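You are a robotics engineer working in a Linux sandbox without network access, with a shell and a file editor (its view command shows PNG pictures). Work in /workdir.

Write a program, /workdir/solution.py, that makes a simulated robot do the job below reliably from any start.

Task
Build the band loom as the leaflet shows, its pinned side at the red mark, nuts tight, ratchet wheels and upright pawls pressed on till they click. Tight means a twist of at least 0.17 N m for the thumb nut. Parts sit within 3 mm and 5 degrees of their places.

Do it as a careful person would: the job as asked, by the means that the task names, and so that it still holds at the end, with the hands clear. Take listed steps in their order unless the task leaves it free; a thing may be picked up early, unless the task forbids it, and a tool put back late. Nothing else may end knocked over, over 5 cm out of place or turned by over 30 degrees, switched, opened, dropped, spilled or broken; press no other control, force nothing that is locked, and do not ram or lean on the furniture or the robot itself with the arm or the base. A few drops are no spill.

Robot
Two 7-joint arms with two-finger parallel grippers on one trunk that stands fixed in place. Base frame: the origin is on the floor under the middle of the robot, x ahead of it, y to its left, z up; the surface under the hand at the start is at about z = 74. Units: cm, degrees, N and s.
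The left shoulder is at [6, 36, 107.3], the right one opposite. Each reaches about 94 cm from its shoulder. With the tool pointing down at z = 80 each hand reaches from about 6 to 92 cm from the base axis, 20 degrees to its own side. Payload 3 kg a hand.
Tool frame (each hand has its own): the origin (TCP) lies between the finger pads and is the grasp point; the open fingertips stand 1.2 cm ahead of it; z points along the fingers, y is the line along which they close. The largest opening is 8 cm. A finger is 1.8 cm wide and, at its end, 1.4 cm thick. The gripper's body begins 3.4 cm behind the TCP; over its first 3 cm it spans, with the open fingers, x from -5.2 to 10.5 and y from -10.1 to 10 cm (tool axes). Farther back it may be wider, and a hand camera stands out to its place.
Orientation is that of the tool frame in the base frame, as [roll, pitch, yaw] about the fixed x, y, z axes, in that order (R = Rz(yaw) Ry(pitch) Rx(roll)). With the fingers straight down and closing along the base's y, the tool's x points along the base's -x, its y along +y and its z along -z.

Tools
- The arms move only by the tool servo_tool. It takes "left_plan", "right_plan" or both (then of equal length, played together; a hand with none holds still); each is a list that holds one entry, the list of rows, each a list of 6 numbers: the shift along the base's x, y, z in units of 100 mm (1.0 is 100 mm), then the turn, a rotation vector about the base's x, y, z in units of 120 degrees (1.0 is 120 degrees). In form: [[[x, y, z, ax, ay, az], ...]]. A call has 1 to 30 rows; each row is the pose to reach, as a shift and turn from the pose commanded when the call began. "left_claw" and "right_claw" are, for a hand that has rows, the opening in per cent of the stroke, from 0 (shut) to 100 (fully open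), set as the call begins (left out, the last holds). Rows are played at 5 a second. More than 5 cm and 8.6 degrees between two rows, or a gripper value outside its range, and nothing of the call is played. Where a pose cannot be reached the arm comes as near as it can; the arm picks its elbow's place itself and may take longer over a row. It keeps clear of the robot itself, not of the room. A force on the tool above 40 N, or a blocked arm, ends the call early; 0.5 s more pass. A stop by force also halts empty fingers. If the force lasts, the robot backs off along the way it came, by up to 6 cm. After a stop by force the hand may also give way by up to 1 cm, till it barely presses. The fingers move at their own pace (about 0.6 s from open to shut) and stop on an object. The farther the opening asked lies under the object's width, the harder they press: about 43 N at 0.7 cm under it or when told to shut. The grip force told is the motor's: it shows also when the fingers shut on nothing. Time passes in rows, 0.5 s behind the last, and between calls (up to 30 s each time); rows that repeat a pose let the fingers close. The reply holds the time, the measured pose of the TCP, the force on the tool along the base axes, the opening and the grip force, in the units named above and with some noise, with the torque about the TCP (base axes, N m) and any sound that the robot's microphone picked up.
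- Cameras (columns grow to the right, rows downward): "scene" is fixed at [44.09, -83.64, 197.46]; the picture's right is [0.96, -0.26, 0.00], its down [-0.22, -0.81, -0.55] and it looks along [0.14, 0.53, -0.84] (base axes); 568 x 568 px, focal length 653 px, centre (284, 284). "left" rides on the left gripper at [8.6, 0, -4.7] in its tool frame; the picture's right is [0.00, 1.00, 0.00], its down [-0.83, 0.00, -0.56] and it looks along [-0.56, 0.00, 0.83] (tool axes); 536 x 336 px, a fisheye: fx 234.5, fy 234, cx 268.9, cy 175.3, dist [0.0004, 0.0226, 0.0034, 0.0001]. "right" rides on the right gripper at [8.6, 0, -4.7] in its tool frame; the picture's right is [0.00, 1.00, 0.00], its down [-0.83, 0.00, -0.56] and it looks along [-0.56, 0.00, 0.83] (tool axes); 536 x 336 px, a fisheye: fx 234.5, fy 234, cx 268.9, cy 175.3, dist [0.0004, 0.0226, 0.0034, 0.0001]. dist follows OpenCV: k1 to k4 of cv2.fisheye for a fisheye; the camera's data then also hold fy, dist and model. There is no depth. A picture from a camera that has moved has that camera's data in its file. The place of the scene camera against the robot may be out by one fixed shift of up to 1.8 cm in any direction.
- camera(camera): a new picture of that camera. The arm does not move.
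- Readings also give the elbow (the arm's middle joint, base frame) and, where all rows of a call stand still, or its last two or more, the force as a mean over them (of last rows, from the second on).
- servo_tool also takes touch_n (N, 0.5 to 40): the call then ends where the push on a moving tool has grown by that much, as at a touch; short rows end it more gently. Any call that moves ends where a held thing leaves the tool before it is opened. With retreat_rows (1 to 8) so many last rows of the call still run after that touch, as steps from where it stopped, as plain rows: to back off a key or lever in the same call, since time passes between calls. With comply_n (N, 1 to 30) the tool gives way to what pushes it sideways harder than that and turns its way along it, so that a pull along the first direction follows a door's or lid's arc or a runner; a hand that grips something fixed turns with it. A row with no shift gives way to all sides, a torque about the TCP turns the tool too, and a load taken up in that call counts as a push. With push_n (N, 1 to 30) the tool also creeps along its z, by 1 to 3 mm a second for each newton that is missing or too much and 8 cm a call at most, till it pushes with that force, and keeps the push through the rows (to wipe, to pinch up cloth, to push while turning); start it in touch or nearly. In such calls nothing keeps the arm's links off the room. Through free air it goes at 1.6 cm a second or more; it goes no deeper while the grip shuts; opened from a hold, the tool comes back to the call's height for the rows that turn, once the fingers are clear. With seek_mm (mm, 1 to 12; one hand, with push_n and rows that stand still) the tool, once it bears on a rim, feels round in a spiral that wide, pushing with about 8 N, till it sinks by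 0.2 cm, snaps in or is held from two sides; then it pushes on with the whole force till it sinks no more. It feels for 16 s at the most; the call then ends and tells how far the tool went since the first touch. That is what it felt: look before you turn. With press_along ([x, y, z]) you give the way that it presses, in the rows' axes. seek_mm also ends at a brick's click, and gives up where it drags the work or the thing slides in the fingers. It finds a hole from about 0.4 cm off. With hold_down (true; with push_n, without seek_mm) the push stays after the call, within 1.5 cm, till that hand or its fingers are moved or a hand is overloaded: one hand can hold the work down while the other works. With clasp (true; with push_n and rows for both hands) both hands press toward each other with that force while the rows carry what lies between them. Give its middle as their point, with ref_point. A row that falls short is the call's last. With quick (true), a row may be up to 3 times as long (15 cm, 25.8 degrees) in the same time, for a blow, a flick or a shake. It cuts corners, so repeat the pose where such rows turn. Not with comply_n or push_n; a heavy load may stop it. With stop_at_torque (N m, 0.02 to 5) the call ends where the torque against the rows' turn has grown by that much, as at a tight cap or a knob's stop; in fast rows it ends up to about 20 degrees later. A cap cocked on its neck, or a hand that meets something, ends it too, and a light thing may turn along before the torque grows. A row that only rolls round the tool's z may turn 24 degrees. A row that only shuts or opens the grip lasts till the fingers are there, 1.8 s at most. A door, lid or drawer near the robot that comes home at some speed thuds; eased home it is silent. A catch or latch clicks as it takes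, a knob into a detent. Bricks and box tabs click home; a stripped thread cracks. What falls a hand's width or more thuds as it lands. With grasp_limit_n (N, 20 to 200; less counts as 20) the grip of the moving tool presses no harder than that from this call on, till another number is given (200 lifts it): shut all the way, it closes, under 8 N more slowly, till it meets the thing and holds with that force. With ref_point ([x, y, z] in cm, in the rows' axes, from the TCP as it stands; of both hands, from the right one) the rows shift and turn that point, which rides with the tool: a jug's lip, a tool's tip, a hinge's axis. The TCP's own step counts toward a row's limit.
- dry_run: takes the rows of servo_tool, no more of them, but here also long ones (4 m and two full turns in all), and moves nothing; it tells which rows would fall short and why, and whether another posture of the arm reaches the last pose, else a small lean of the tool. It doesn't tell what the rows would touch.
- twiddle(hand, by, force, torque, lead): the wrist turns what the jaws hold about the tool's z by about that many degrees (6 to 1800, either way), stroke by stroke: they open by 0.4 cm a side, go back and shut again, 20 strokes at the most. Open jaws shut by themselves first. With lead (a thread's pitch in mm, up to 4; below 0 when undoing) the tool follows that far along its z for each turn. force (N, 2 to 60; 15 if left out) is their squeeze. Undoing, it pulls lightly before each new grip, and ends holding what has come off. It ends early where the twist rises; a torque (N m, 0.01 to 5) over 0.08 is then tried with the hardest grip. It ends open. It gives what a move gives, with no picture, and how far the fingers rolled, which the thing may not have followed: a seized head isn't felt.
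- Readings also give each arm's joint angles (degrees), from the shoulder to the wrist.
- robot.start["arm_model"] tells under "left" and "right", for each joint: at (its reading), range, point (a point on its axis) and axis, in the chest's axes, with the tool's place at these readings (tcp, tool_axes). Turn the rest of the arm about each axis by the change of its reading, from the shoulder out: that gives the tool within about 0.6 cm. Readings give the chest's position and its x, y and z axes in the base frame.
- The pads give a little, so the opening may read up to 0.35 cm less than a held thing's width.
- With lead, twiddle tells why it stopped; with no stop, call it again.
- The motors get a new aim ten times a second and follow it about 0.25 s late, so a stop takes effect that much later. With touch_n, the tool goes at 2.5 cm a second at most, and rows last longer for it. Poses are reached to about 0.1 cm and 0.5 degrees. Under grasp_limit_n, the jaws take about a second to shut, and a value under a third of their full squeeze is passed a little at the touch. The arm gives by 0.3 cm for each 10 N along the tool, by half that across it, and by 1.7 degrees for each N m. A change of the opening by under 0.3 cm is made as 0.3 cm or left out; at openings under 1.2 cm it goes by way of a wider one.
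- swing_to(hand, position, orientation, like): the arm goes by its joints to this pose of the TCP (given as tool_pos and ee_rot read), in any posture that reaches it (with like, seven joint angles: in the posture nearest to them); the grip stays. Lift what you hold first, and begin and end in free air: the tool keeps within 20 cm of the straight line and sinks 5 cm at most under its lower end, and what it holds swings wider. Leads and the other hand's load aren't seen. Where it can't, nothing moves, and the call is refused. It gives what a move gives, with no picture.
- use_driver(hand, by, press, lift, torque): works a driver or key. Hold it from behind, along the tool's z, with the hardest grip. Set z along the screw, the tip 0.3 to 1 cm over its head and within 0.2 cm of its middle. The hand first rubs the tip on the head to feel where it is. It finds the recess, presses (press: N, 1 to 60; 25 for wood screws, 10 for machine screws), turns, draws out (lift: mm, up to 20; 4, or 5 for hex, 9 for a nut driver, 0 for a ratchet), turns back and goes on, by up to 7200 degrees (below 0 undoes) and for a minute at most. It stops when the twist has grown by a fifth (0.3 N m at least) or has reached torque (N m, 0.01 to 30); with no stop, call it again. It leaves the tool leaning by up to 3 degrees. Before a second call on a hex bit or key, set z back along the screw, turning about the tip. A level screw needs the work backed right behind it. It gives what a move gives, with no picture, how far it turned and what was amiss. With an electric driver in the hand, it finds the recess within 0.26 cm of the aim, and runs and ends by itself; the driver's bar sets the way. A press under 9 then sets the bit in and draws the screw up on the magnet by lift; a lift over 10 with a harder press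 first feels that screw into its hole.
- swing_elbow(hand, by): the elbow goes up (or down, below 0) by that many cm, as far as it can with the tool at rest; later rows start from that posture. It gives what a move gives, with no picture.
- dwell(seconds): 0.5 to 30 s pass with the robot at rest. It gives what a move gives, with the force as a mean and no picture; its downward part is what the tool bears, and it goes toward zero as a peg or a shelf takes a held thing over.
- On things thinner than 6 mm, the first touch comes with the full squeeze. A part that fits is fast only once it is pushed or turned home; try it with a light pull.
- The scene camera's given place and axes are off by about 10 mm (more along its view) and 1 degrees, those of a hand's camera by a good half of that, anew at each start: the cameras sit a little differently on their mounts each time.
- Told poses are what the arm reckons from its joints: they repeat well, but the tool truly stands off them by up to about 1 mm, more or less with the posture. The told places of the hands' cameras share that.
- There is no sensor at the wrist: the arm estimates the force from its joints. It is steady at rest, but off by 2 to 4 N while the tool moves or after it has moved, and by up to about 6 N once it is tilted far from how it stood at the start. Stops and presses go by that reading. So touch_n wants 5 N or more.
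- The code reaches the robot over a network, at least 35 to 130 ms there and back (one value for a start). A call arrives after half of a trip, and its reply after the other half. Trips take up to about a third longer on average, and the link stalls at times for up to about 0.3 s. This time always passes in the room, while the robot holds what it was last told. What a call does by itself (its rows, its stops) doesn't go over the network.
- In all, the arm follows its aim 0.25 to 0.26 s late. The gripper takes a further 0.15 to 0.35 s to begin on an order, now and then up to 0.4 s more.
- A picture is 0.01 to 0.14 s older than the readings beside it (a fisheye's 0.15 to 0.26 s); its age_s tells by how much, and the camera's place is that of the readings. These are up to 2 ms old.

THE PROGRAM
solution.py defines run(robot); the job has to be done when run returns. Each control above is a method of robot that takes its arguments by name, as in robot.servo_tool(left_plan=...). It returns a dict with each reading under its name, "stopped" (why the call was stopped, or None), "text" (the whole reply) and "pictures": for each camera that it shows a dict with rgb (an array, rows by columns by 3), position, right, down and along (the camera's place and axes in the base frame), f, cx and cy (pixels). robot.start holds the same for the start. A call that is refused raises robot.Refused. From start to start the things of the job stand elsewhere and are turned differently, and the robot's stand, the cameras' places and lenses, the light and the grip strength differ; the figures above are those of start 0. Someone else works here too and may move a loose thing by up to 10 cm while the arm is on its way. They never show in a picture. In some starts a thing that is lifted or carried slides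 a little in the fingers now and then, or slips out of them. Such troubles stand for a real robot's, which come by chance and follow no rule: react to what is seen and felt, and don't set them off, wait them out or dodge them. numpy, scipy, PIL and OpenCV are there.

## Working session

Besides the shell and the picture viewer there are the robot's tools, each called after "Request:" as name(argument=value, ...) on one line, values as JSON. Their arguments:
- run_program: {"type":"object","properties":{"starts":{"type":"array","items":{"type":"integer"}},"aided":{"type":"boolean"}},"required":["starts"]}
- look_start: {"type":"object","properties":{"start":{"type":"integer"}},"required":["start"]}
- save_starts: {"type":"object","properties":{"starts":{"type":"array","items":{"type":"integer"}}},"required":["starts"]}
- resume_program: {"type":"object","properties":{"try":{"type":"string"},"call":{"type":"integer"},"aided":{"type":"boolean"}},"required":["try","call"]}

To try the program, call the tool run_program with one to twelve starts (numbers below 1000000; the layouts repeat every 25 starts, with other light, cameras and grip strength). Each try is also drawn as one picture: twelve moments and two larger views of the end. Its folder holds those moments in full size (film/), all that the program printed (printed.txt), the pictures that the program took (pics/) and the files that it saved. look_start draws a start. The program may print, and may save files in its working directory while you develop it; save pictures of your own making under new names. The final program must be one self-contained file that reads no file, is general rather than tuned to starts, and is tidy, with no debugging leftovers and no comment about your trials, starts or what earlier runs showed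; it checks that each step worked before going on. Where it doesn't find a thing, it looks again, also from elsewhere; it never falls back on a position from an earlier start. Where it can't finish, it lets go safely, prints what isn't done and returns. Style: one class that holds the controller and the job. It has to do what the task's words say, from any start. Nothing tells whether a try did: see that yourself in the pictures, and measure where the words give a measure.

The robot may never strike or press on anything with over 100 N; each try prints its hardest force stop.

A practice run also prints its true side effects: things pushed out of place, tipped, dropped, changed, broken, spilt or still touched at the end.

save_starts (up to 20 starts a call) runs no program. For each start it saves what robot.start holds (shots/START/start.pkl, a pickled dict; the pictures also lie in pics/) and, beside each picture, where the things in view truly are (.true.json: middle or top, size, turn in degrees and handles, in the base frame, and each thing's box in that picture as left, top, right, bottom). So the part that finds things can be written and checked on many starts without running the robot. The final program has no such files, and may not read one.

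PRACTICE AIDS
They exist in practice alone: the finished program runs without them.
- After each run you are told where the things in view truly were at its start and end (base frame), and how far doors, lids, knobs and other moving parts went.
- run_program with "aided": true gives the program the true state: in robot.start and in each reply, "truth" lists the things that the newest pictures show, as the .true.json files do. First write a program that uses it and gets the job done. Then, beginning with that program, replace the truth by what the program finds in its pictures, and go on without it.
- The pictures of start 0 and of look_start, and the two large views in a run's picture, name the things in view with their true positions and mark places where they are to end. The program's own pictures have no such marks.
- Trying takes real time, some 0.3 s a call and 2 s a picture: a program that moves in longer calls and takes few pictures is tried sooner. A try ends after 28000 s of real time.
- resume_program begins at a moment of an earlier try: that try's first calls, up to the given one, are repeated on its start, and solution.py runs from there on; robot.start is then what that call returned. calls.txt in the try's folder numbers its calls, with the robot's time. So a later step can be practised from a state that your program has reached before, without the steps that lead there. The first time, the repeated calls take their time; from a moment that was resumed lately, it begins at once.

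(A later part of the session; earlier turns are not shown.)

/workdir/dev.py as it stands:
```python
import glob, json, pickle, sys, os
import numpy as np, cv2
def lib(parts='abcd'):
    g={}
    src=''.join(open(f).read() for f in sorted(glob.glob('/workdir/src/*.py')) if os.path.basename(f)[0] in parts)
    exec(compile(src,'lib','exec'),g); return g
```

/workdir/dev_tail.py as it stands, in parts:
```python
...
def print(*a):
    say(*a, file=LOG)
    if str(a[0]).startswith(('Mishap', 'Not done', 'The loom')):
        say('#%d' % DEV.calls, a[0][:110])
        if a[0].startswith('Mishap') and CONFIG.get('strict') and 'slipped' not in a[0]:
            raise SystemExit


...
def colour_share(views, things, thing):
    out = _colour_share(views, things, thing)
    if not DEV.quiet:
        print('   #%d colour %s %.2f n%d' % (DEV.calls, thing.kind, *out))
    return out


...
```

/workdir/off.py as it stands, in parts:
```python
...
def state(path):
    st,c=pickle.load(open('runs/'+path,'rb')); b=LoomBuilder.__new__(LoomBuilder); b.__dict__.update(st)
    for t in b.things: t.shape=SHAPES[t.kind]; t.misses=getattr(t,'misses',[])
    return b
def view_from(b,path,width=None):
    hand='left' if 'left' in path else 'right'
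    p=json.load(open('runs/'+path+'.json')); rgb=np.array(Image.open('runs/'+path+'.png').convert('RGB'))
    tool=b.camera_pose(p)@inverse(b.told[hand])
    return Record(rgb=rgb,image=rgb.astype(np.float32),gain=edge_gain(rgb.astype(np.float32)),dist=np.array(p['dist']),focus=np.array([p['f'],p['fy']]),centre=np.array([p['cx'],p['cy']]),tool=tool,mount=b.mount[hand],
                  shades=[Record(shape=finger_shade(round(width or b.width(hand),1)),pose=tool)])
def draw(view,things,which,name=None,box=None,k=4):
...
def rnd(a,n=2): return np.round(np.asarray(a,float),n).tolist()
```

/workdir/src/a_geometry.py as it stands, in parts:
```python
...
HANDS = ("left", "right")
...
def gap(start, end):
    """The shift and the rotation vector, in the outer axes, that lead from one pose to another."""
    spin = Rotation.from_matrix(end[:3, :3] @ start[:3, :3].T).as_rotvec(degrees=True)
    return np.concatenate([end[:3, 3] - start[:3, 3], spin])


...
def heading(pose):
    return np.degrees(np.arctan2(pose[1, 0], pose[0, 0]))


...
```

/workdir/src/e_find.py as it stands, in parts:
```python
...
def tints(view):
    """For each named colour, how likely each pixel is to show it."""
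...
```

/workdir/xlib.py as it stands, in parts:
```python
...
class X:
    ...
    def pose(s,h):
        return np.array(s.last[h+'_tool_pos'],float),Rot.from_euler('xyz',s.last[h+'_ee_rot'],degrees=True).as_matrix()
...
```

```bash
cd /workdir && sed -n 330,760p src/h_builder.py
```

```text
        if part.rack is None and part.kind in ("rail", "board", "heddle", "pinned", "plain"):
            sideways = np.copysign(55, np.mean(SPIN_RANGE[hand]) - arm_of(hand, over).spin)
            aside = over @ shift(x=9) if part.kind == "rail" else moved(over, np.array([0, 0, 2, 0, 0, sideways]))
            self.travel(hand, clear_above(hand, aside, opening, self.things), opening)
            views.append(self.look(hand))
        if forearm_room(hand, part.pose @ take.hold, cloud(self.things)) < 2.9:
            self.travel(hand, within_reach(hand, moved(over, 5 * UP)), opening)
            self.raise_elbow(hand, 0.04)
        self.travel(hand, over, opening)
        return self.refit(views + [self.look(hand)], part) and self.close_on(part, take)

    def close_on(self, part, take):
        """From just before a part, goes on with the fingers as wide as there is room, and shuts them. Tells whether it has it."""
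        hand, tool = take.hand, part.pose @ take.hold
        points = np.vstack([cloud(self.things), self.hand_points(OTHER[hand])])
        opening = max((min(take.width + gape, OPEN) for gape in (2.6, 1.8, GAPE, TIGHT_GAPE)),
                      key=lambda width: min(room(hand_shape(round(width, 1)), tool @ shift(z=-back), points) for back in (0, 1.5, 3)))
        self.go(hand, tool @ shift(z=-HOVER), **self.claws(opening, hand))
        self.line_up(hand, tool @ shift(z=-3), tool[:3, 2], np.zeros((1, 3)), 0.15)
        if self.go(hand, self.aim[hand] @ shift(z=3), 0.4, touch_n=9) or np.linalg.norm(gap(self.tool(hand), tool)[:3]) < 0.3:
            self.set_fingers(0, hand)
            if -0.4 < self.width(hand) - take.width < 0.25:
                return True
            self.set_fingers(opening, hand)
        self.go(hand, tool @ shift(z=-HOVER))
        return False

    def load_up(self, part, plan, origin):
        """Notes that a hand has a part. The fingers have squared it up, except in the plane of their pads."""
        hand = plan.take.hand
        off = gap(inverse(plan.take.hold), inverse(self.tool(hand)) @ part.pose) * (1, 0, 1, 0, 1, 0)
        self.load[hand] = Record(part=part, held=moved(inverse(plan.leave.hold), off), width=self.width(hand), origin=origin,
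                                 slid=False, pushed=False)
        part.rack, part.misses = None, []

    def pick(self, part, plan):
        """Takes a part and lifts it out of what it stands in. Tells whether that worked; if not, it looks for the part anew."""
        hand = plan.take.hand
        self.park(OTHER[hand])
        part.misses.append((hand, part.pose @ plan.take.hold))
        if not self.grasp(part, plan.take):
            if part.rack:
                self.find_again(hand, part)
            else:
                self.find_part(part)
            return False
        self.load_up(part, plan, part.pose)
        self.go(hand, moved(self.aim[hand], 2.5 * UP), 0.8)
        return True

    def take_over(self, part, plan):
        """One hand offers the part that it holds, and the other takes it."""
        hand, giver, opening = plan.take.hand, OTHER[plan.take.hand], min(plan.take.width + GAPE, OPEN)
        self.travel(giver, plan.first.goal @ inverse(self.load[giver].held))
        self.refit_load(giver, [self.look(giver)])
        tool = part.pose @ plan.take.hold
        if room(hand_shape(round(opening, 1)), tool, self.hand_points(giver)) < 0.1:
            raise RuntimeError("the %s has slid in the fingers" % part.kind)
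        self.travel(hand, tool @ shift(z=-STANDOFF), opening)
        self.go(hand, tool @ shift(z=-HOVER), 2.0, rest=2)
        fit([self.look(hand)], self.things, [[Record(shape=NO_SHAPE, pose=self.tool(giver)), part]], OFFERED, OFFERED_ROUGH)
        self.load[giver].held = inverse(self.tool(giver)) @ part.pose
        if not self.close_on(part, plan.take):
            self.go(hand, tool @ shift(z=-STANDOFF))
            raise RuntimeError("the %s could not be taken over" % part.kind)
        self.load_up(part, plan, self.load[giver].origin)
        self.let_go(giver, STANDOFF)
        self.park(giver)

    def let_go(self, hand, back=HOVER):
        """Opens the fingers a little and draws them off the part."""
        self.load[hand] = None
        self.set_fingers(self.width(hand) + GAPE + 0.1, hand)
        self.go(hand, self.aim[hand] @ shift(z=-back), 1.5, rest=2)

    def set_down(self, hand, goal):
        """Stands the held part on the table."""
        load = self.load[hand]
        self.travel(hand, moved(goal, 2 * UP) @ inverse(load.held))
        self.refit_load(hand, [self.look(hand)])
        self.go(hand, moved(goal, 1.5 * UP) @ inverse(load.held))
        self.go(hand, moved(goal, -0.2 * UP) @ inverse(load.held), 0.25, touch_n=6)
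        self.let_go(hand)
        load.part.pose, load.part.astray = goal, False

    def drag(self, part):
        """With shut fingers on its top, draws a part away from what leaves no room to take it."""
        plan = plan_drag(part, self.things, self.table)
        if plan is None:
            raise RuntimeError("the %s is out of reach" % part.kind)
        hand, tool, way = plan
        self.park(OTHER[hand])
        self.travel(hand, moved(tool, 2 * UP), 0.01)
        self.go(hand, moved(tool, -0.6 * UP), 0.25, touch_n=6)
        self.go(hand, moved(self.aim[hand], way), 0.5, push_n=6, press_along=[0, 0, -1])
        self.go(hand, moved(self.aim[hand], 5 * UP), 1.5, **self.claws(OPEN, hand))
        self.find_part(part)

    def fetch(self, parts, goals, hands=HANDS):
        """Takes one of some parts, first of all one that has gone astray, in a grip that serves at one of some goals.
        Gives the hand and that goal."""
        for _ in range(8):
            near = np.array([self.base.pose[0, 3] + 8, self.base.pose[1, 3] / 2])
            plans = [(plan_carry(part, goals, self.things, free_places(part, self.things, self.table, near), hands), part) for part in parts]
            plan, part = min(plans, key=lambda pair: (pair[0] is None, not pair[1].astray, pair[0] and pair[0].cost))
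            if plan is None:
                self.drag(part)
            elif self.pick(part, plan.first or plan):
                if plan.first:
                    self.take_over(part, plan)
                if any(plan.goal is goal for goal in goals):
                    return plan.take.hand, plan.goal
                self.set_down(plan.take.hand, plan.goal)
        raise RuntimeError("no %s could be taken" % parts[0].kind)

    # ------------------------------------------------------------ the building site

    def slide_base(self, path):
        """Draws the base along the first part of a path, with each hand on a stud."""
        leg, grips_ = plan_slide(path, [thing for thing in self.things if thing is not self.base])
        if not leg:
            raise RuntimeError("the base cannot be drawn to the table's edge")
        for hand in HANDS:
            self.park(hand)
        for hand in HANDS:
            self.travel(hand, self.base.pose @ grips_[hand] @ shift(z=-HOVER), 2.5)
        if not self.refit([self.look(hand) for hand in HANDS], self.base):
            return self.find_again("right", self.base)
        self.play({hand: stretch_of(hand, self.aim[hand], self.base.pose @ grips_[hand], 0.8) for hand in HANDS}, touch_n=9)
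        self.set_fingers(0, *HANDS)
        leg = slide_of(self.base.pose, leg[1]) + leg[2:]
        self.play({hand: [pose @ grips_[hand] for pose in leg] for hand in HANDS}, rest=1)
        self.base.pose = min(leg, key=lambda pose: sum(np.abs(gap(pose @ grips_[hand], self.tool(hand))).sum() for hand in HANDS))
        self.set_fingers(2.5, *HANDS)
        self.play({hand: stretch_of(hand, self.aim[hand], self.aim[hand] @ shift(z=-HOVER), 1.5) for hand in HANDS}, rest=2)
        if not self.refit([self.look(hand) for hand in HANDS], self.base):
            self.find_again("right", self.base)

    def prepare_site(self):
        """Brings the base to the table's edge, red mark to the front, where both hands can work all round it."""
        for _ in range(12):
            path = plan_site(self.base, self.things, self.table)
            if (np.abs(gap(self.base.pose, path[-1])) < (0.6, 2.5, 9, 9, 9, 2)).all():
                return
            loose = [thing for thing in self.things if thing.kind in WIDTH and thing.rack is None]
            in_way = [thing for thing in loose if min(footprint_room(self.base, pose, cloud([thing])) for pose in path) < 2.9]
            if not in_way:
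                self.slide_base(path)
                continue
            thing, ghosts = in_way[0], [new_thing("base", pose) for pose in path[::-3]]
            places = free_places(thing, self.things + ghosts, self.table, (68, 70) if thing.kind == "rail" else thing.pose[:2, 3], 4.5)
            self.set_down(*self.fetch([thing], list(islice(places, 10))))
        raise RuntimeError("the base does not come to the table's edge")

    # ------------------------------------------------------------ seating parts

    def hover(self, hand, seat):
        """Brings the held part before its seat."""
        load = self.load[hand]
        goal = self.base.pose @ seat @ shift(z=ENTRY[load.part.kind] + 1.0) @ inverse(load.held)
        if np.linalg.norm(gap(self.aim[hand], goal)[:3]) > 3:
            self.travel(hand, goal)

    def sight(self, hand, seat):
        """Brings the held part before its seat and measures where both are. From there a rail hides its studs,
        so with a rail the loom is measured from high over its middle."""
        load = self.load[hand]
        if load.part.kind == "rail":
            self.travel(hand, within_reach(hand, self.base.pose @ shift(z=20) @ inverse(load.held)))
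        else:
            self.hover(hand, seat)
        views = [self.look(hand)]
        self.refit_load(hand, views)
        self.refit_loom(views)
        if load.part.kind == "rail":
            self.hover(hand, seat)
            self.refit_load(hand, [self.look(hand)])

    def insert(self, hand, seat):
        """Leads the held part into its seat, feeling round for it if need be. A part that clicks stops a little short."""
        load = self.load[hand]
        part, entry = load.part, ENTRY[load.part.kind]

        def home():
            return (inverse(self.base.pose @ seat) @ part.pose)[2, 3] < (0.5 if part.kind in CLICKING else max(0.3, entry / 10))

        for spiral in (3, 4, 6) * (2 if part.kind == "heddle" else 1):
            self.sight(hand, seat)
            goal = self.base.pose @ seat
            way, others = -goal[:3, 2], cloud([thing for thing in self.things if thing is not part])
            grip = Record(width=load.width, gape=TIGHT_GAPE)
            if load.slid and (part.kind == "rail" or hold_cost(hand, part, goal, inverse(load.held), others, grip, True) == np.inf):
                raise RuntimeError("the %s has slid in the fingers" % part.kind)
            self.line_up(hand, goal @ shift(z=entry + 0.6) @ inverse(load.held), way, carry(load.held, part.shape.skin * (1, 1, 0)), 0.05)
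            start, self.clicked, load.pushed = self.aim[hand], False, True
            self.go(hand, moved(start, way * (entry + 0.75)), 0.25, touch_n=7)
            if not home():
                self.play({hand: [self.aim[hand]] * 3}, seek_mm=spiral, push_n=8 + 4 * (part.kind in CLICKING), press_along=way.tolist())
            if home() or self.clicked and part.kind in CLICKING:
                return
            self.go(hand, moved(start, -0.5 * way), 0.5, rest=2)
        raise RuntimeError("the %s did not go home" % part.kind)

    def loose(self, kind):
        return [thing for thing in self.things if thing.kind == kind and thing.rack is not self.base]

    def leave_seated(self, hand, seat, back=HOVER):
        """Lets go of a part that is in its seat, and gives the part."""
        part = self.load[hand].part
        part.rack, part.pose, part.astray = self.base, self.base.pose @ seat, False
        self.let_go(hand, back)
        return part

    def sits(self, views, part):
        """Whether a seated part is seen in its seat."""
        seat = inverse(self.base.pose) @ part.pose
        self.refit_loom(views)
        found = fit(views, self.things, [[part]], (0.15, 0.15, 0.15, 2, 2, 3), (0.1, 0.1, 0.1, 0.5, 0.5, 2))[0]
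        off, part.pose = gap(np.eye(4), inverse(self.base.pose @ seat) @ part.pose), self.base.pose @ seat
        return found.share > 0.4 and (np.abs(off[:5]) < (0.6, 0.6, 0.6, 5, 5)).all()

    def confirm(self, hand, part):
        """Looks again from two sides at a part that was not seen in its seat. If it isn't there, it is lost."""
        self.park(OTHER[hand])
        if not any(self.sits([self.view_of(hand, part.pose[:3, 3], side, 94)], part) for side in (0, 90)):
            part.rack, part.lost = None, True
            raise RuntimeError("the %s is not in its seat" % part.kind)
        if part.kind in CLICKING and not self.clicked:
            raise RuntimeError("the %s has not clicked" % part.kind)

    def set_in(self, kind, seat):
        hand, _ = self.fetch(self.loose(kind), [self.base.pose @ seat])
        self.insert(hand, seat)
        part = self.leave_seated(hand, seat)
        if not self.sits([self.look(hand)], part):
            self.confirm(hand, part)

    # ------------------------------------------------------------ nuts

    def take_nut(self, seat):
        """Shuts the nearer hand on the nut that is on a stud. Gives the hand and the nut."""
        centre = (self.base.pose @ seat)[:3, 3]
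        nut = min((thing for thing in self.things if thing.kind == "nut"), key=lambda thing: np.linalg.norm(thing.pose[:3, 3] - centre))
        hand = nearer_hand(centre)
        self.park(OTHER[hand])
        hold = inverse(nut.pose) @ over_nut(hand, nut, SPIN_RANGE[hand][1] - 20)
        if not self.grasp(nut, Record(hand=hand, hold=hold, width=WIDTH["nut"])):
            raise RuntimeError("a nut could not be taken to turn it")
        return hand, nut

    def nut_height(self, nut):
        return (inverse(self.base.pose) @ nut.pose)[2, 3] - RAIL_TOP

    def roll_over(self, hand, nut, spin, **options):
        """Rolls the hand over a nut till its last joint stands at an angle."""
        first = arm_of(hand, self.aim[hand]).spin
        rolls = np.linspace(first, spin, int(abs(spin - first) / 23) + 2)
        return self.play({hand: [over_nut(hand, nut, roll) for roll in rolls]}, **options)

    def wind_back(self, hand, nut, spin):
        """Opens the fingers and rolls them round a nut."""
        self.set_fingers(WIDTH["nut"] + GAPE, hand)
        if not self.roll_over(hand, nut, spin, rest=1):
            raise RuntimeError("the hand cannot turn round a nut")

    def turn_nut(self, hand, nut, angle):
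        """Turns a nut clockwise in one stroke. Tells whether no twist stopped that."""
        high = SPIN_RANGE[hand][1] - 20
        if arm_of(hand, self.aim[hand]).spin < high - 10:
            self.wind_back(hand, nut, high)
        if self.width(hand) > WIDTH["nut"] + 0.3:
            self.set_fingers(0, hand)
        if abs(self.width(hand) - WIDTH["nut"]) > 0.3:
            raise RuntimeError("the fingers missed a nut")
        free = self.roll_over(hand, nut, high - angle, stop_at_torque=0.3)
        nut.pose = nut.pose @ shift(z=-min(self.nut_height(nut), PITCH * (high - arm_of(hand, self.tool(hand)).spin) / 360))
        return free

    def run_down(self, kind, seat):
        """Runs a nut nearly down. Tightened alone, it would lever up the rail's other end."""
        hand, nut = self.take_nut(seat)
        for _ in range(16):
            angle = (self.nut_height(nut) - SNUG_NUT) / PITCH * 360
            if angle < 60:
                return self.let_go(hand)
            self.turn_nut(hand, nut, min(angle, STROKE))
        raise RuntimeError("a nut does not run down")

    def tighten(self, kind, seat):
        """Turns a nut on till the wrist, turning slowly, feels the twist asked for."""
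        hand, nut = self.take_nut(seat)
        for twist in TWISTS:
            if self.nut_height(nut) < 0.01:
                self.wind_back(hand, nut, np.mean(SPIN_RANGE[hand]))
                self.note(self.robot.twiddle(hand=hand, by=45, force=50, torque=twist))
                self.aim[hand] = self.tool(hand)
                if "torque asked" in (self.readings["stopped"] or ""):
                    return self.let_go(hand)
            if not (self.turn_nut(hand, nut, STROKE) and self.turn_nut(hand, nut, STROKE)):
                nut.pose = nut.pose @ shift(z=-self.nut_height(nut))
        raise RuntimeError("a nut does not come tight")

    # ------------------------------------------------------------ wheels and pawls

    def push(self, hand, seat, depths):
        """Pushes toward a seat, each time harder, till a click is heard."""
        start, way = self.aim[hand], -(self.base.pose @ seat)[:3, 2]
        for depth in depths:
            if self.clicked or not self.play({hand: [moved(start, way * depth * share) for share in (0.4, 0.8, 1, 1, 1, 0.5, 0.1)]}):
                return

    def on_its_pin(self, hand, seat):
        """Whether the held part is seen far enough on its pin or axle to be let go."""
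        part, views = self.load[hand].part, [self.look(hand)]
        share = self.refit_load(hand, views)
        self.refit_loom(views + [self.look(OTHER[hand])])
        off = gap(np.eye(4), inverse(self.base.pose @ seat) @ part.pose)
        return share > (0.6 if part.kind == "pawl" else 0.4) and (np.abs(off[:5]) < (0.5, 0.5, 0.7, 12, 12)).all()

    def push_with_tips(self, hand, seat, part):
        """Presses a part home with the shut fingertips, since a weak grip slides before it clicks."""
        before = self.aim[hand]
        face = carry(part.pose, UP * part.shape.high[2])
        touching = moved(before, face - carry(before, 1.2 * UP))
        self.set_fingers(0, hand)
        self.go(hand, moved(touching, 1.2 * part.pose[:3, 2]), 1.0, rest=1)
        self.go(hand, moved(touching, -0.3 * part.pose[:3, 2]), 0.25, touch_n=6)
        self.push(hand, seat, PUSHES)
        self.go(hand, moved(touching, 3.0 * part.pose[:3, 2]), 1.0, rest=2)

    def press_on(self, kind, seat):
        """One hand presses a part on from the front, while the other holds the loom by the rail behind it."""
        rail = max((thing for thing in self.things if thing.kind == "rail"), key=lambda thing: thing.pose[0, 3])
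        backing = plan_backing(rail, self.base.pose @ seat, self.things)
        hand, _ = self.fetch(self.loose(kind), [self.base.pose @ seat], [OTHER[holder] for holder in backing])
        holder = OTHER[hand]
        self.travel(hand, DOWN[hand])
        self.swing(hand, AHEAD[hand], AHEAD_POSTURE)
        self.hover(hand, seat)
        if not self.grasp(rail, backing[holder]):
            raise RuntimeError("the loom could not be held")
        self.insert(hand, seat)
        self.push(hand, seat, PUSHES[:2])
        if not self.clicked and not self.on_its_pin(hand, seat):
            raise RuntimeError("the %s is not on its pin" % kind)
        part = self.leave_seated(hand, seat, 3.0)
        if not self.clicked:
            self.push_with_tips(hand, seat, part)
        self.let_go(holder)
        sits = self.sits([self.look(side) for side in HANDS], part)
        self.clear_hands()
        if not sits or not self.clicked:
            self.confirm(hand, part)

    # ------------------------------------------------------------ the whole job

    def put_away(self, hand):
        """Leaves the held part on a free place of the table. Where it may not stand firm, it counts as lost."""
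        part, hold = self.load[hand].part, inverse(self.load[hand].held)
        places = list(islice(free_places(part, self.things, self.table, self.base.pose[:2, 3] + (10, 0), 3.5), 200))
        rest = plan_rest(hand, part, hold, self.width(hand), self.things, places)
        self.set_down(hand, rest)
        part.lost = part.kind == "heddle" or rest[2, 2] < 0.9999

    def clear_hands(self):
        """Empties the hands and takes them out of the way, from wherever they are."""
        for hand in sorted(HANDS, key=lambda side: not points_ahead(self.aim[side])):
            if points_ahead(self.aim[hand]):
                self.go(hand, self.aim[hand] @ shift(z=-2.5), 0.5)
            elif not self.load[hand] and self.aim[hand][2, 3] < 95:
                self.let_go(hand)
                self.go(hand, within_reach(hand, moved(self.aim[hand], max(0.0, 96 - self.aim[hand][2, 3]) * UP)))
        for hand in sorted(HANDS, key=lambda side: (points_ahead(self.aim[side]), bool(self.load[side]))):
            if points_ahead(self.aim[hand]):
                self.travel(hand, AHEAD[hand])
                self.swing(hand, DOWN[hand], DOWN_POSTURE)
            if self.load[hand]:
                self.put_away(hand)
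            self.park(hand)
            if np.abs(self.readings[hand + "_joint angles"][:5:2]).max() > 88:
                self.succeeds(self.swing, hand, PARKING[hand], PARKED_POSTURE)

    def recover(self):
        """After a mishap: clears the hands, looks for what is lost and looks at the loom."""
        self.clear_hands()
        for part in self.things:
            if part.lost:
                self.find_part(part)
        self.find_again("right", self.base, moved_away=False)

    def succeeds(self, action, *arguments):
        try:
            action(*arguments)
        except (RuntimeError, self.robot.Refused) as mishap:
            print("Mishap: %s." % mishap)
            return False
        return True

    def attempt(self, *task):
        """Does one task, trying again after mishaps. Tells whether it is done."""
        return self.succeeds(*task) or any(self.succeeds(self.recover) and self.succeeds(*task) for _ in range(5))

    def assemble(self, action, kind, seat):
        """Does one of the leaflet's steps. If an earlier attempt has left a part in the seat, that is only checked."""
        work = {"set in": self.set_in, "run down": self.run_down, "tighten": self.tighten, "press on": self.press_on}[action]
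        seated = [thing for thing in self.group(self.base) if thing.kind == kind and np.allclose(thing.pose, self.base.pose @ seat, atol=0.01)]
        if seated and action in ("set in", "press on"):
            self.confirm(nearer_hand(seated[0].pose[:3, 3]), seated[0])
        else:
            work(kind, seat)

    def build(self):
        left = list(STEPS)
        if self.succeeds(self.survey) and self.attempt(self.prepare_site):
            while left and self.attempt(self.assemble, *left[0]):
                left.pop(0)
        if not self.succeeds(self.clear_hands):
            self.succeeds(self.clear_hands)
        print("Not done: %s." % ", ".join("%s %s" % step[:2] for step in left) if left else "The loom is built.")


def run(robot):
    LoomBuilder(robot).build()
```

```bash
cd /workdir && cat > t1.py <<'E'
from off import *
b=state('040_start211/ck_site.pkl')
print({h:rnd(m.table) for h,m in b.mount.items()})
def tr(v,x,y):
    log=np.log((v.image[y-2:y+3,x-2:x+3].mean((0,1))+1)/v.mount.table); return rnd([log[0]-log[1],log[2]-log[1],log.max()]), rnd(v.image[y-2:y+3,x-2:x+3].mean((0,1)),0)
v=view_from(b,'040_start211/pics/036_left',5); print('L rail',tr(v,283,100),tr(v,390,60),'table',tr(v,330,100),'base',tr(v,490,150))
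v=view_from(b,'040_start211/pics/033_left',5); print('L rail',tr(v,283,150),tr(v,385,60),'table',tr(v,330,100),'base',tr(v,490,150))
v=view_from(b,'040_start211/pics/004_left',8); print('L base',tr(v,50,175),'table',tr(v,330,150))
v=view_from(b,'040_start211/pics/007_right',8); print('R rail',tr(v,350,87),'base',tr(v,350,180),'table',tr(v,100,150))
v=view_from(b,'040_start211/pics/045_right',8); print('R rail',tr(v,260,130),'base',tr(v,200,210),'table',tr(v,70,170))
E
python3 t1.py
```

```text
{'left': [107.34, 117.29, 97.12], 'right': [90.75, 99.56, 85.92]}
L rail ([0.46, -0.17, -0.09], [97.0, 67.0, 47.0]) ([0.46, -0.15, -0.15], [91.0, 63.0, 44.0]) table ([-0.01, 0.01, -0.03], [101.0, 111.0, 93.0]) base ([0.44, -0.12, -0.1], [96.0, 68.0, 49.0])
L rail ([0.43, -0.13, -0.1], [97.0, 68.0, 49.0]) ([0.45, -0.15, -0.16], [90.0, 63.0, 44.0]) table ([-0.01, 0.01, -0.01], [103.0, 114.0, 95.0]) base ([0.46, -0.16, -0.22], [85.0, 58.0, 41.0])
L base ([0.44, -0.1, -0.26], [82.0, 58.0, 43.0]) table ([-0.0, 0.01, 0.3], [142.0, 156.0, 130.0])
R rail ([0.44, -0.1, -0.15], [77.0, 54.0, 42.0]) base ([0.47, -0.18, -0.22], [72.0, 49.0, 35.0]) table ([-0.01, 0.0, -0.04], [85.0, 95.0, 82.0])
R rail ([0.42, -0.14, -0.3], [66.0, 48.0, 35.0]) base ([0.45, -0.15, -0.08], [83.0, 57.0, 42.0]) table ([-0.0, -0.0, 0.01], [90.0, 99.0, 85.0])
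```

```bash
cd /workdir && cat > t1.py <<'E'
from off import *
b=state('040_start211/ck_site.pkl')
for h in HANDS: print(h, rnd(gap(b.told[h],b.mount[h].pose)))
for t in b.things: print(t.kind, rnd(t.pose[:3,3]), round(heading(t.pose)),end='; ')
ims=[]
for n,w in (('004_left',8),('007_right',8),('033_left',3.5),('036_left',3.5)):
    v=view_from(b,'040_start211/pics/'+n,w)
    r=[t for t in b.things if t.kind=='rail']
    print('\n',n,[rnd(colour_share([v],b.things,t)) for t in r+[b.base]])
    ims.append(draw(v,b.things,b.things,k=2))
    ims.append(cv2.resize(np.dstack([tints(v)[s] for s in ('table','brown','orange')])*255,None,fx=2,fy=2).astype(np.uint8))
cv2.imwrite('v/t211.png',cv2.resize(np.vstack([np.hstack(ims[i:i+2]) for i in (2,4,6)]),None,fx=.75,fy=.75,interpolation=cv2.INTER_AREA))
E
python3 t1.py
```

```text
left [-0.13, 0.74, 0.3, 0.48, -0.39, 1.4]
right [0.29, 0.2, -0.35, 0.63, -0.34, 0.04]
base [72.37, -5.11, 73.98] 93; panel rack [72.88, 22.18, 73.99] -179; pinned [72.83, 19.26, 75.78] 1; plain [72.78, 25.23, 75.79] -180; board rack [79.19, 35.91, 73.93] -114; heddle [77.15, 31.07, 74.34] -114; board [79.27, 35.91, 74.35] -115; board [81.27, 40.28, 74.34] -115; cradle [69.98, -35.81, 74.0] -90; warp [69.98, -27.58, 76.99] -90; cloth [70.04, -33.55, 76.98] -89; roller [70.11, -39.55, 76.97] -89; roller [70.14, -44.53, 76.97] -89; rail [55.82, -7.18, 73.86] -88; wheel [92.39, -38.15, 74.0] 0; pawl [63.42, 47.79, 73.99] 100; rail [60.33, -1.9, 74.05] 93; wheel [89.87, -20.43, 74.02] -2; pawl [61.8, 36.09, 73.97] 37; nut [59.29, -41.46, 73.99] 1; nut [58.51, -46.81, 74.0] 0; nut [56.49, -31.72, 74.0] -1; nut [58.03, -26.77, 74.0] 0; 
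 004_left [[0.7, 181.0], [0.81, 287.0], [0.76, 2098.0]]

 007_right [[0.77, 306.0], [0.81, 306.0], [0.69, 2516.0]]

 033_left [[0.28, 284.0], [0.26, 141.0], [0.71, 1867.0]]

 036_left [[0.31, 249.0], [0.26, 144.0], [0.72, 1434.0]]
```

View /workdir/v/t211.png

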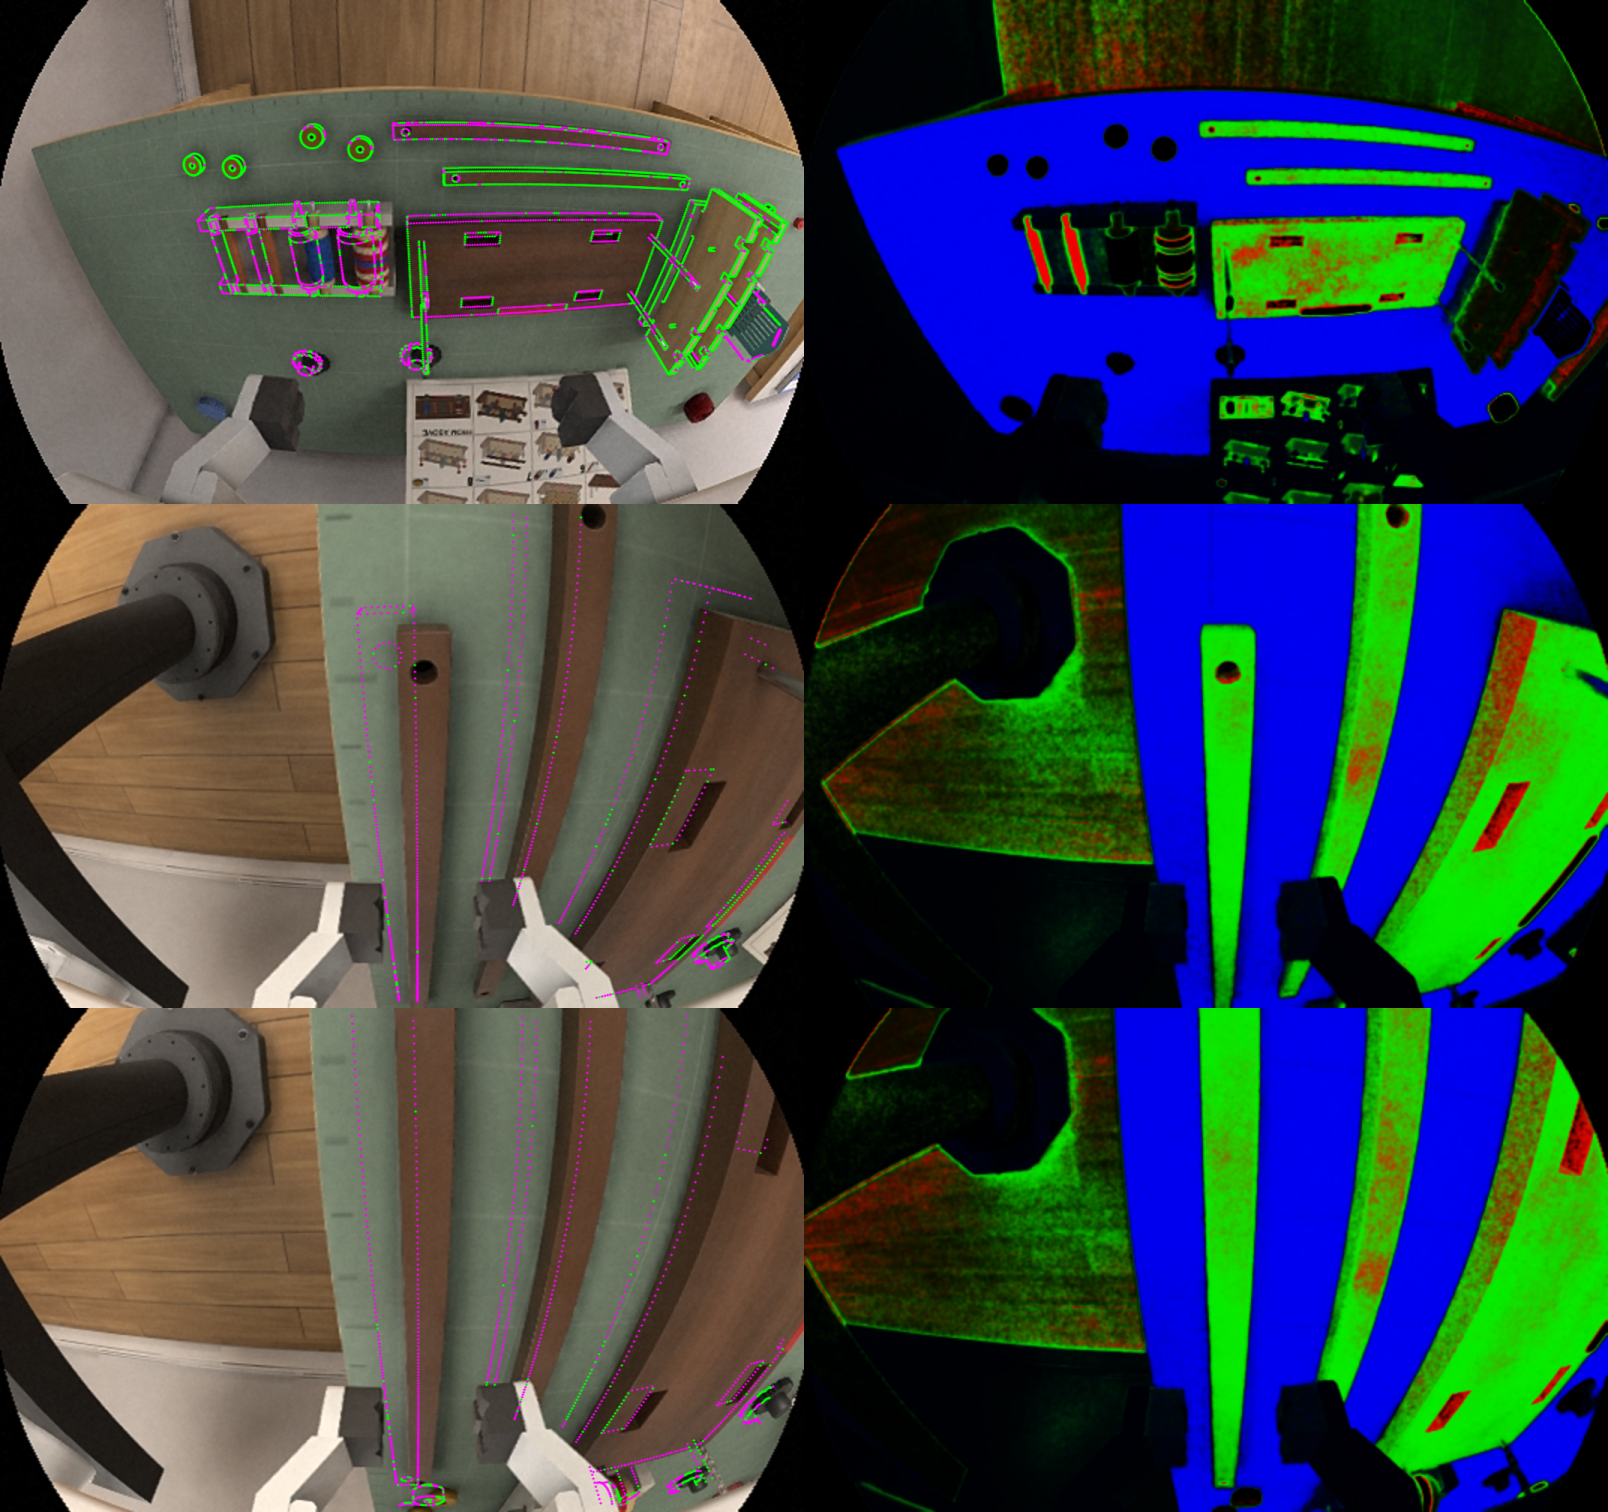

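```bash
cd /workdir && cat src/c_camera.py src/d_fit.py; grep -n "def finger_shade" -A14 src/*.py | cut -c1-200; ls runs | tr '\n' ' ' | tail -c 900; for r in runs/0[34]*; do [ -d $r/pics ] && echo -n "$r:$(ls $r/pics | wc -l) "; done
```

```text
# ---------------------------------------------------------------- cameras

def to_pixels(view, local):
    """The pixels of points given in a fisheye camera's own axes."""
    across = np.maximum(np.hypot(local[..., 0], local[..., 1]), 1e-9)
    angle = np.arctan2(across, local[..., 2])
    scale = angle * np.polyval(np.append(view.dist[::-1], 1), angle ** 2) / across
    return local[..., :2] * scale[..., None] * view.focus + view.centre


def to_rays(view, pixels):
    """Unit rays, in the camera's own axes, through pixels."""
    flat = (np.asarray(pixels, float) - view.centre) / view.focus
    bent = np.maximum(np.linalg.norm(flat, axis=-1, keepdims=True), 1e-9)
    angle = bent
    for _ in range(6):
        angle = bent / np.polyval(np.append(view.dist[::-1], 1), angle ** 2)
    return np.concatenate([flat / bent * np.sin(angle), np.cos(angle)], -1)


def eye(view):
    """The pose of the camera that took a view."""
    return view.tool @ view.mount.pose


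def project(view, points):
    return to_pixels(view, carry(inverse(eye(view)), points))


def sample(image, pixels, border=cv2.BORDER_REPLICATE):
    pixels = pixels.astype(np.float32)
    return cv2.remap(image, pixels[..., 0], pixels[..., 1], cv2.INTER_LINEAR, borderMode=border)


def in_picture(view, pixels, margin=4):
    rows, columns = view.rgb.shape[:2]
    inside = ((pixels > margin) & (pixels < (columns - 1 - margin, rows - 1 - margin))).all(-1)
    return inside & (np.linalg.norm(pixels - view.centre, axis=-1) < 262 - margin)


def edge_gain(image):
    """How much to strengthen the edges in a picture. A dim or soft picture has weak edges, but also little grain."""
    grain = np.median(np.linalg.norm(np.diff(cv2.blur(image[:, 90:-90], (1, 3)), axis=1), axis=2))
    return 2.5 / np.clip(grain, 1.0, 2.5)


# ---------------------------------------------------------------- fitting shapes to pictures

REACH_PX, STEP_PX = 14.0, 0.5
MOUNT_SPREAD = (0.5, 0.5, 0.9, 0.5, 0.5, 0.5)
OFFSETS = np.arange(-REACH_PX, REACH_PX + STEP_PX / 2, STEP_PX)


def outline(shape, camera):
    """The edge samples of a shape that face a camera at this place in the shape's frame."""
    found = [shape.edges]
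    for k in shape.round:
        along = np.eye(3)[shape.axis[k]]
        flat = (camera - shape.middle[k]) * (1 - along)
        radius, distance = shape.half[k] @ (1 - along) / 2, np.linalg.norm(flat)
        if distance > 1.2 * radius:
            for side in (-1, 1):
                out = flat * radius / distance ** 2 + side * np.cross(along, flat / distance) * np.sqrt(1 - (radius / distance) ** 2)
                middle, half = shape.middle[k] + radius * out, shape.half[k] * along
                edge = line(middle - half, middle + half, flat, -flat, shape.pitch)
                edge[:, 2:] += 1e-3 * out
                found.append(edge[depth_in(shape, edge[:, 0] + 0.004 * out).min(1) > 0])
    edges = np.concatenate(found)
    return edges[(((camera - edges[:, :1]) * edges[:, 2:]).sum(2) > 0).any(1)]


def hidden(points, camera, things, own=None, grow=0.12):
    """Which points the things hide from a camera. A thing has a shape and a pose."""
    shut = np.zeros(len(points), bool)
    for thing in things:
        shape, back = thing.shape, inverse(thing.pose)
        start = carry(back, camera)
        way = carry(back, points) - start
        bounds = Record(middle=(shape.low + shape.high)[None] / 2, half=(shape.high - shape.low)[None] / 2, axis=np.array([-1]))
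        near = np.flatnonzero(~shut & (ray_hits(bounds, start, way, grow)[:, 0] < 1))
        if len(near):
            hit = ray_hits(shape, start, way[near], -0.003 if thing is own else grow).min(1)
            shut[near] = (1 - hit) * np.linalg.norm(way[near], axis=1) > (0.05 if thing is own else 4 * grow)
    return shut


def trace(view, things, thing, frame):
    """The visible edge samples of a thing in a view, how sharply the picture changes across each, and how
    they move with a step of the frame or of the camera."""
    shape, pose = thing.shape, thing.pose
    camera = eye(view)
    edges = outline(shape, carry(inverse(pose), camera[:3, 3]))
    to_camera = inverse(camera) @ pose
    pixels = to_pixels(view, carry(to_camera, edges[:, 0]))
    keep = in_picture(view, pixels)
    keep[keep] = ~hidden(carry(pose, edges[keep, 0]), camera[:3, 3], view.shades + things, thing)
    edges, pixels = edges[keep], pixels[keep]
    if len(edges) < 4:
        return None
    local = carry(to_camera, edges[:, 0])
    slopes = np.stack([to_pixels(view, local + 1e-3 * axis) - pixels for axis in np.eye(3)], 2) / 1e-3
    along = np.einsum("nij,nj->ni", slopes, edges[:, 1] @ to_camera[:3, :3].T)
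    span = np.linalg.norm(along, axis=1) * shape.pitch
    along = unit(along)
    normal = along[:, ::-1] * (1, -1)
    outward = np.einsum("nij,nj->ni", slopes, edges[:, 2:].sum(1) @ to_camera[:3, :3].T)
    normal *= np.where((outward * normal).sum(1) < 0, -1, 1)[:, None]
    weight = np.clip(span / 3, 0.05, 1)
    first, second = cKDTree(pixels).query_pairs(5, output_type="ndarray").T
    apart = np.abs(((pixels[first] - pixels[second]) * normal[first]).sum(1))
    crowded = (apart > 0.5) & (apart < 2.6) & (np.abs((normal[first] * normal[second]).sum(1)) > 0.96)
    weight[np.concatenate([first[crowded], second[crowded]])] *= 0.15
    spots = pixels[:, None] + OFFSETS[:, None] * normal[:, None]
    colour = sum(sample(view.image, spots + side * along[:, None]) for side in (-1, 0, 1)) / 3
    change = np.zeros(colour.shape[:2])
    change[:, 1:-1] = view.gain * np.linalg.norm(colour[:, 2:] - colour[:, :-2], axis=2)
    pull = np.einsum("ni,nij->nj", normal, slopes)
    to_frame = inverse(frame) @ camera
    own = pull @ to_frame[:3, :3].T
    return Record(pixels=pixels, weight=weight, change=change, view=view,
                  by_thing=np.hstack([own, np.radians(np.cross(carry(to_frame, local), own))]),
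                  by_camera=-np.hstack([pull, np.radians(np.cross(local, pull))]))


def nearest_edge(change, expected, window):
    """For each sample the offset of the best edge near the expected one, and how clear that edge is."""
    peak = np.zeros_like(change)
    peak[:, 1:-1] = change[:, 1:-1] * (change[:, 1:-1] >= change[:, :-2]) * (change[:, 1:-1] > change[:, 2:])
    merit = np.sqrt(peak) * np.maximum(0, 1 - ((OFFSETS - expected[:, None]) / window) ** 2)
    rows, best = np.arange(len(change)), np.clip(merit.argmax(1), 2, len(OFFSETS) - 3)
    before, top, after = (change[rows, best + k] for k in (-2, 0, 2))
    fine = np.clip((before - after) / np.minimum(before - 2 * top + after, -1e-6), -1, 1)
    return OFFSETS[best] + fine * STEP_PX, np.clip((top - 2.5) / 8, 0, 1) * (merit.max(1) > 0)


def search(change, weight, slope, spread, tries=1500):
    """The step of the unknowns, within about twice their spread, that lays the samples on the most edges."""
    chosen = np.random.default_rng(0).choice(len(weight), min(len(weight), 300), replace=False, p=weight / weight.sum())
    change, slope = np.sqrt(change[chosen]).astype(np.float32), slope[chosen] * spread
    chance = np.random.default_rng(1)
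    best, rows = np.zeros((1, len(spread))), np.arange(len(chosen))
    reach = np.sqrt((slope ** 2).sum(1).mean())
    for scale in (1.0, 0.4, 0.15):
        blur = np.clip(0.3 * reach * scale, 0.3, 2.0) / STEP_PX
        smooth = cv2.GaussianBlur(change, (2 * int(2 * blur) + 3, 1), blur)
        smooth -= smooth.mean(1, keepdims=True)
        smooth[:, [0, -1]] = 0
        pool = np.vstack([best, best[chance.integers(len(best), size=tries)] + scale * chance.normal(size=(tries, len(spread)))])
        index = np.clip(np.rint((pool @ slope.T + REACH_PX) / STEP_PX).astype(int), 0, len(OFFSETS) - 1)
        merit = smooth[rows, index].mean(1) - 0.004 * (pool ** 2).sum(1)
        best = pool[np.argsort(-merit)[:8]]
    return best[0] * spread


def settle(change, weight, slope, spread, offset, start, windows):
    """Robust least squares for a step of the unknowns. The prior lies at -offset with the given spread."""
    step = start
    for window in windows:
        found, clear = nearest_edge(change, slope @ step, window)
        for _ in range(3):
            miss = found - slope @ step
            trust = weight * clear / (1 + (miss / (0.25 * window)) ** 2) ** 2 / 0.8 ** 2
            normal = slope.T @ (slope * trust[:, None]) + np.diag(spread ** -2.0)
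            step = np.linalg.solve(normal, slope.T @ (trust * found) - offset / spread ** 2)
    return step, (np.abs(found - slope @ step) < 1.0) * clear, np.sqrt(np.diag(np.linalg.inv(normal)))


def fit(views, things, groups, spread, rough=None, mounts=()):
    """Moves each group of things, as one body, till its edges lie on those in the views. Spread tells how far
    off each group may be, rough how far to search for it first. Camera mounts that are given are corrected
    too; once no search is needed, the fingertips in the pictures help with that.
    Gives for each group the share of its edges that were found, their number and the doubt that is left."""
    spreads = np.concatenate([spread] * len(groups) + [MOUNT_SPREAD] * len(mounts))
    total = np.zeros(len(spreads))
    for stage, windows in enumerate([(6, 4), (4, 2.5), (2.5, 1.5)][0 if mounts or rough is not None else 1:]):
        traces = [(k, trace(view, things, thing, group[0].pose)) for k, group in enumerate(groups) for thing in group for view in views]
        if mounts and rough is None:
            traces += [(-1, trace(view, [], view.shades[0], view.tool)) for view in views]
        traces = [(k, t) for k, t in traces if t is not None]
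        if not traces:
            return [Record(share=0.0, support=0.0, doubt=np.array(spread)) for _ in groups]
        change, weight = np.vstack([t.change for _, t in traces]), np.concatenate([t.weight for _, t in traces])
        owner = np.concatenate([np.full(len(t.weight), k) for k, t in traces])
        slope = np.vstack([np.hstack([t.by_thing * (j == k) for j in range(len(groups))]
                                     + [t.by_camera * (t.view.mount is mount) for mount in mounts]) for k, t in traces])
        start = np.zeros(len(spreads))
        if stage == 0 and rough is not None:
            wide = np.concatenate([rough] * len(groups) + [MOUNT_SPREAD] * len(mounts))
            start = search(change, weight, slope, wide)
            total -= start
        step, met, doubt = settle(change, weight, slope, spreads, total, start, windows)
        total += step
        for group, own in zip(groups, step.reshape(-1, 6)):
            put_at(group, group[0].pose @ nudge(own))
        for mount, own in zip(mounts, step.reshape(-1, 6)[len(groups):]):
            mount.pose = mount.pose @ nudge(own)
    return [Record(share=met @ (weight * (owner == k)) / max(weight @ (owner == k), 1e-6), support=met @ (weight * (owner == k)),
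                   doubt=doubt[6 * k:6 * k + 6]) for k in range(len(groups))]


def best_fit(views, things, group, starts, spread, rough):
    """Fits a group from each of some poses, and keeps the fit that finds the most edges."""
    tries = []
    for start in starts:
        put_at(group, start)
        tries.append((fit(views, things, [group], spread, rough)[0], group[0].pose))
    found, pose = max(tries, key=lambda pair: pair[0].share)
    put_at(group, pose)
    return found
src/b_shapes.py:249:def finger_shade(width):
src/b_shapes.py-250-    """What the hand's own camera sees of the hand, with the clear edges of the fingertips."""
src/b_shapes.py-251-    solids, edges = [block(2.2, 10.1, (-6.0, -3.2), "hand")], []
src/b_shapes.py-252-    for side in (-1, 1):
src/b_shapes.py-253-        pad, back, outer = (side * (width / 2 + thick) for thick in (0.0, 0.91, 1.4))
src/b_shapes.py-254-        solids += [block(0.88, (pad, outer), (-0.8, 0.88), "hand"),
src/b_shapes.py-255-                   block(1.1, (pad + side * 0.4, pad + side * 2.7), (-3.4, -0.7), "hand")]
src/b_shapes.py-256-        edges += [line((0.88, y, -0.45), (0.88, y, 0.75), (1, 0, 0), (0, side, 0), 0.12) for y in (back, outer)]
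src/b_shapes.py-257-        edges += [line((0.88, pad + side * 0.15, 0.88), (0.88, outer - side * 0.1, 0.88), (1, 0, 0), (0, 0, 1), 0.12)]
src/b_shapes.py-258-    return make_shape(solids, edges, 0.12, plain=range(len(solids)))
0 019_start0 020_start0 021_start0 022_start0 023_start0 024_start0 025_start0 026_start0 027_start28 027_start36 027_start4 027_start5 027_start7 027_start8 028_start4 029_start29 029_start32 029_start33 029_start61 030_start26 030_start27 030_start34 030_start35 030_start37 030_start38 030_start39 030_start40 030_start45 030_start46 030_start48 030_start49 031_start0 032_start26 032_start27 032_start29 032_start33 032_start34 032_start35 032_start37 032_start38 032_start39 032_start40 032_start48 032_start61 033_start27 034_start27 035_start27 036_start0 037_start26 038_start100 038_start101 038_start103 038_start105 038_start106 038_start107 038_start116 038_start117 038_start118 038_start119 038_start120 038_start121 039_start105 040_start202 040_start204 040_start208 040_start209 040_start210 040_start211 040_start212 040_start213 040_start214 040_start215 040_start223 040_start224 runs/036_start0:6 runs/037_start26:94 runs/038_start100:250 runs/038_start101:286 runs/038_start103:220 runs/038_start105:224 runs/038_start106:266 runs/038_start107:310 runs/038_start116:266 runs/038_start117:242 runs/038_start118:436 runs/038_start119:272 runs/038_start120:478 runs/038_start121:228 runs/039_start105:14 runs/040_start202:268 runs/040_start204:248 runs/040_start208:308 runs/040_start209:260 runs/040_start210:250 runs/040_start211:800 runs/040_start212:224 runs/040_start213:220 runs/040_start214:278 runs/040_start215:244 runs/040_start223:286 runs/040_start224:234 
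```

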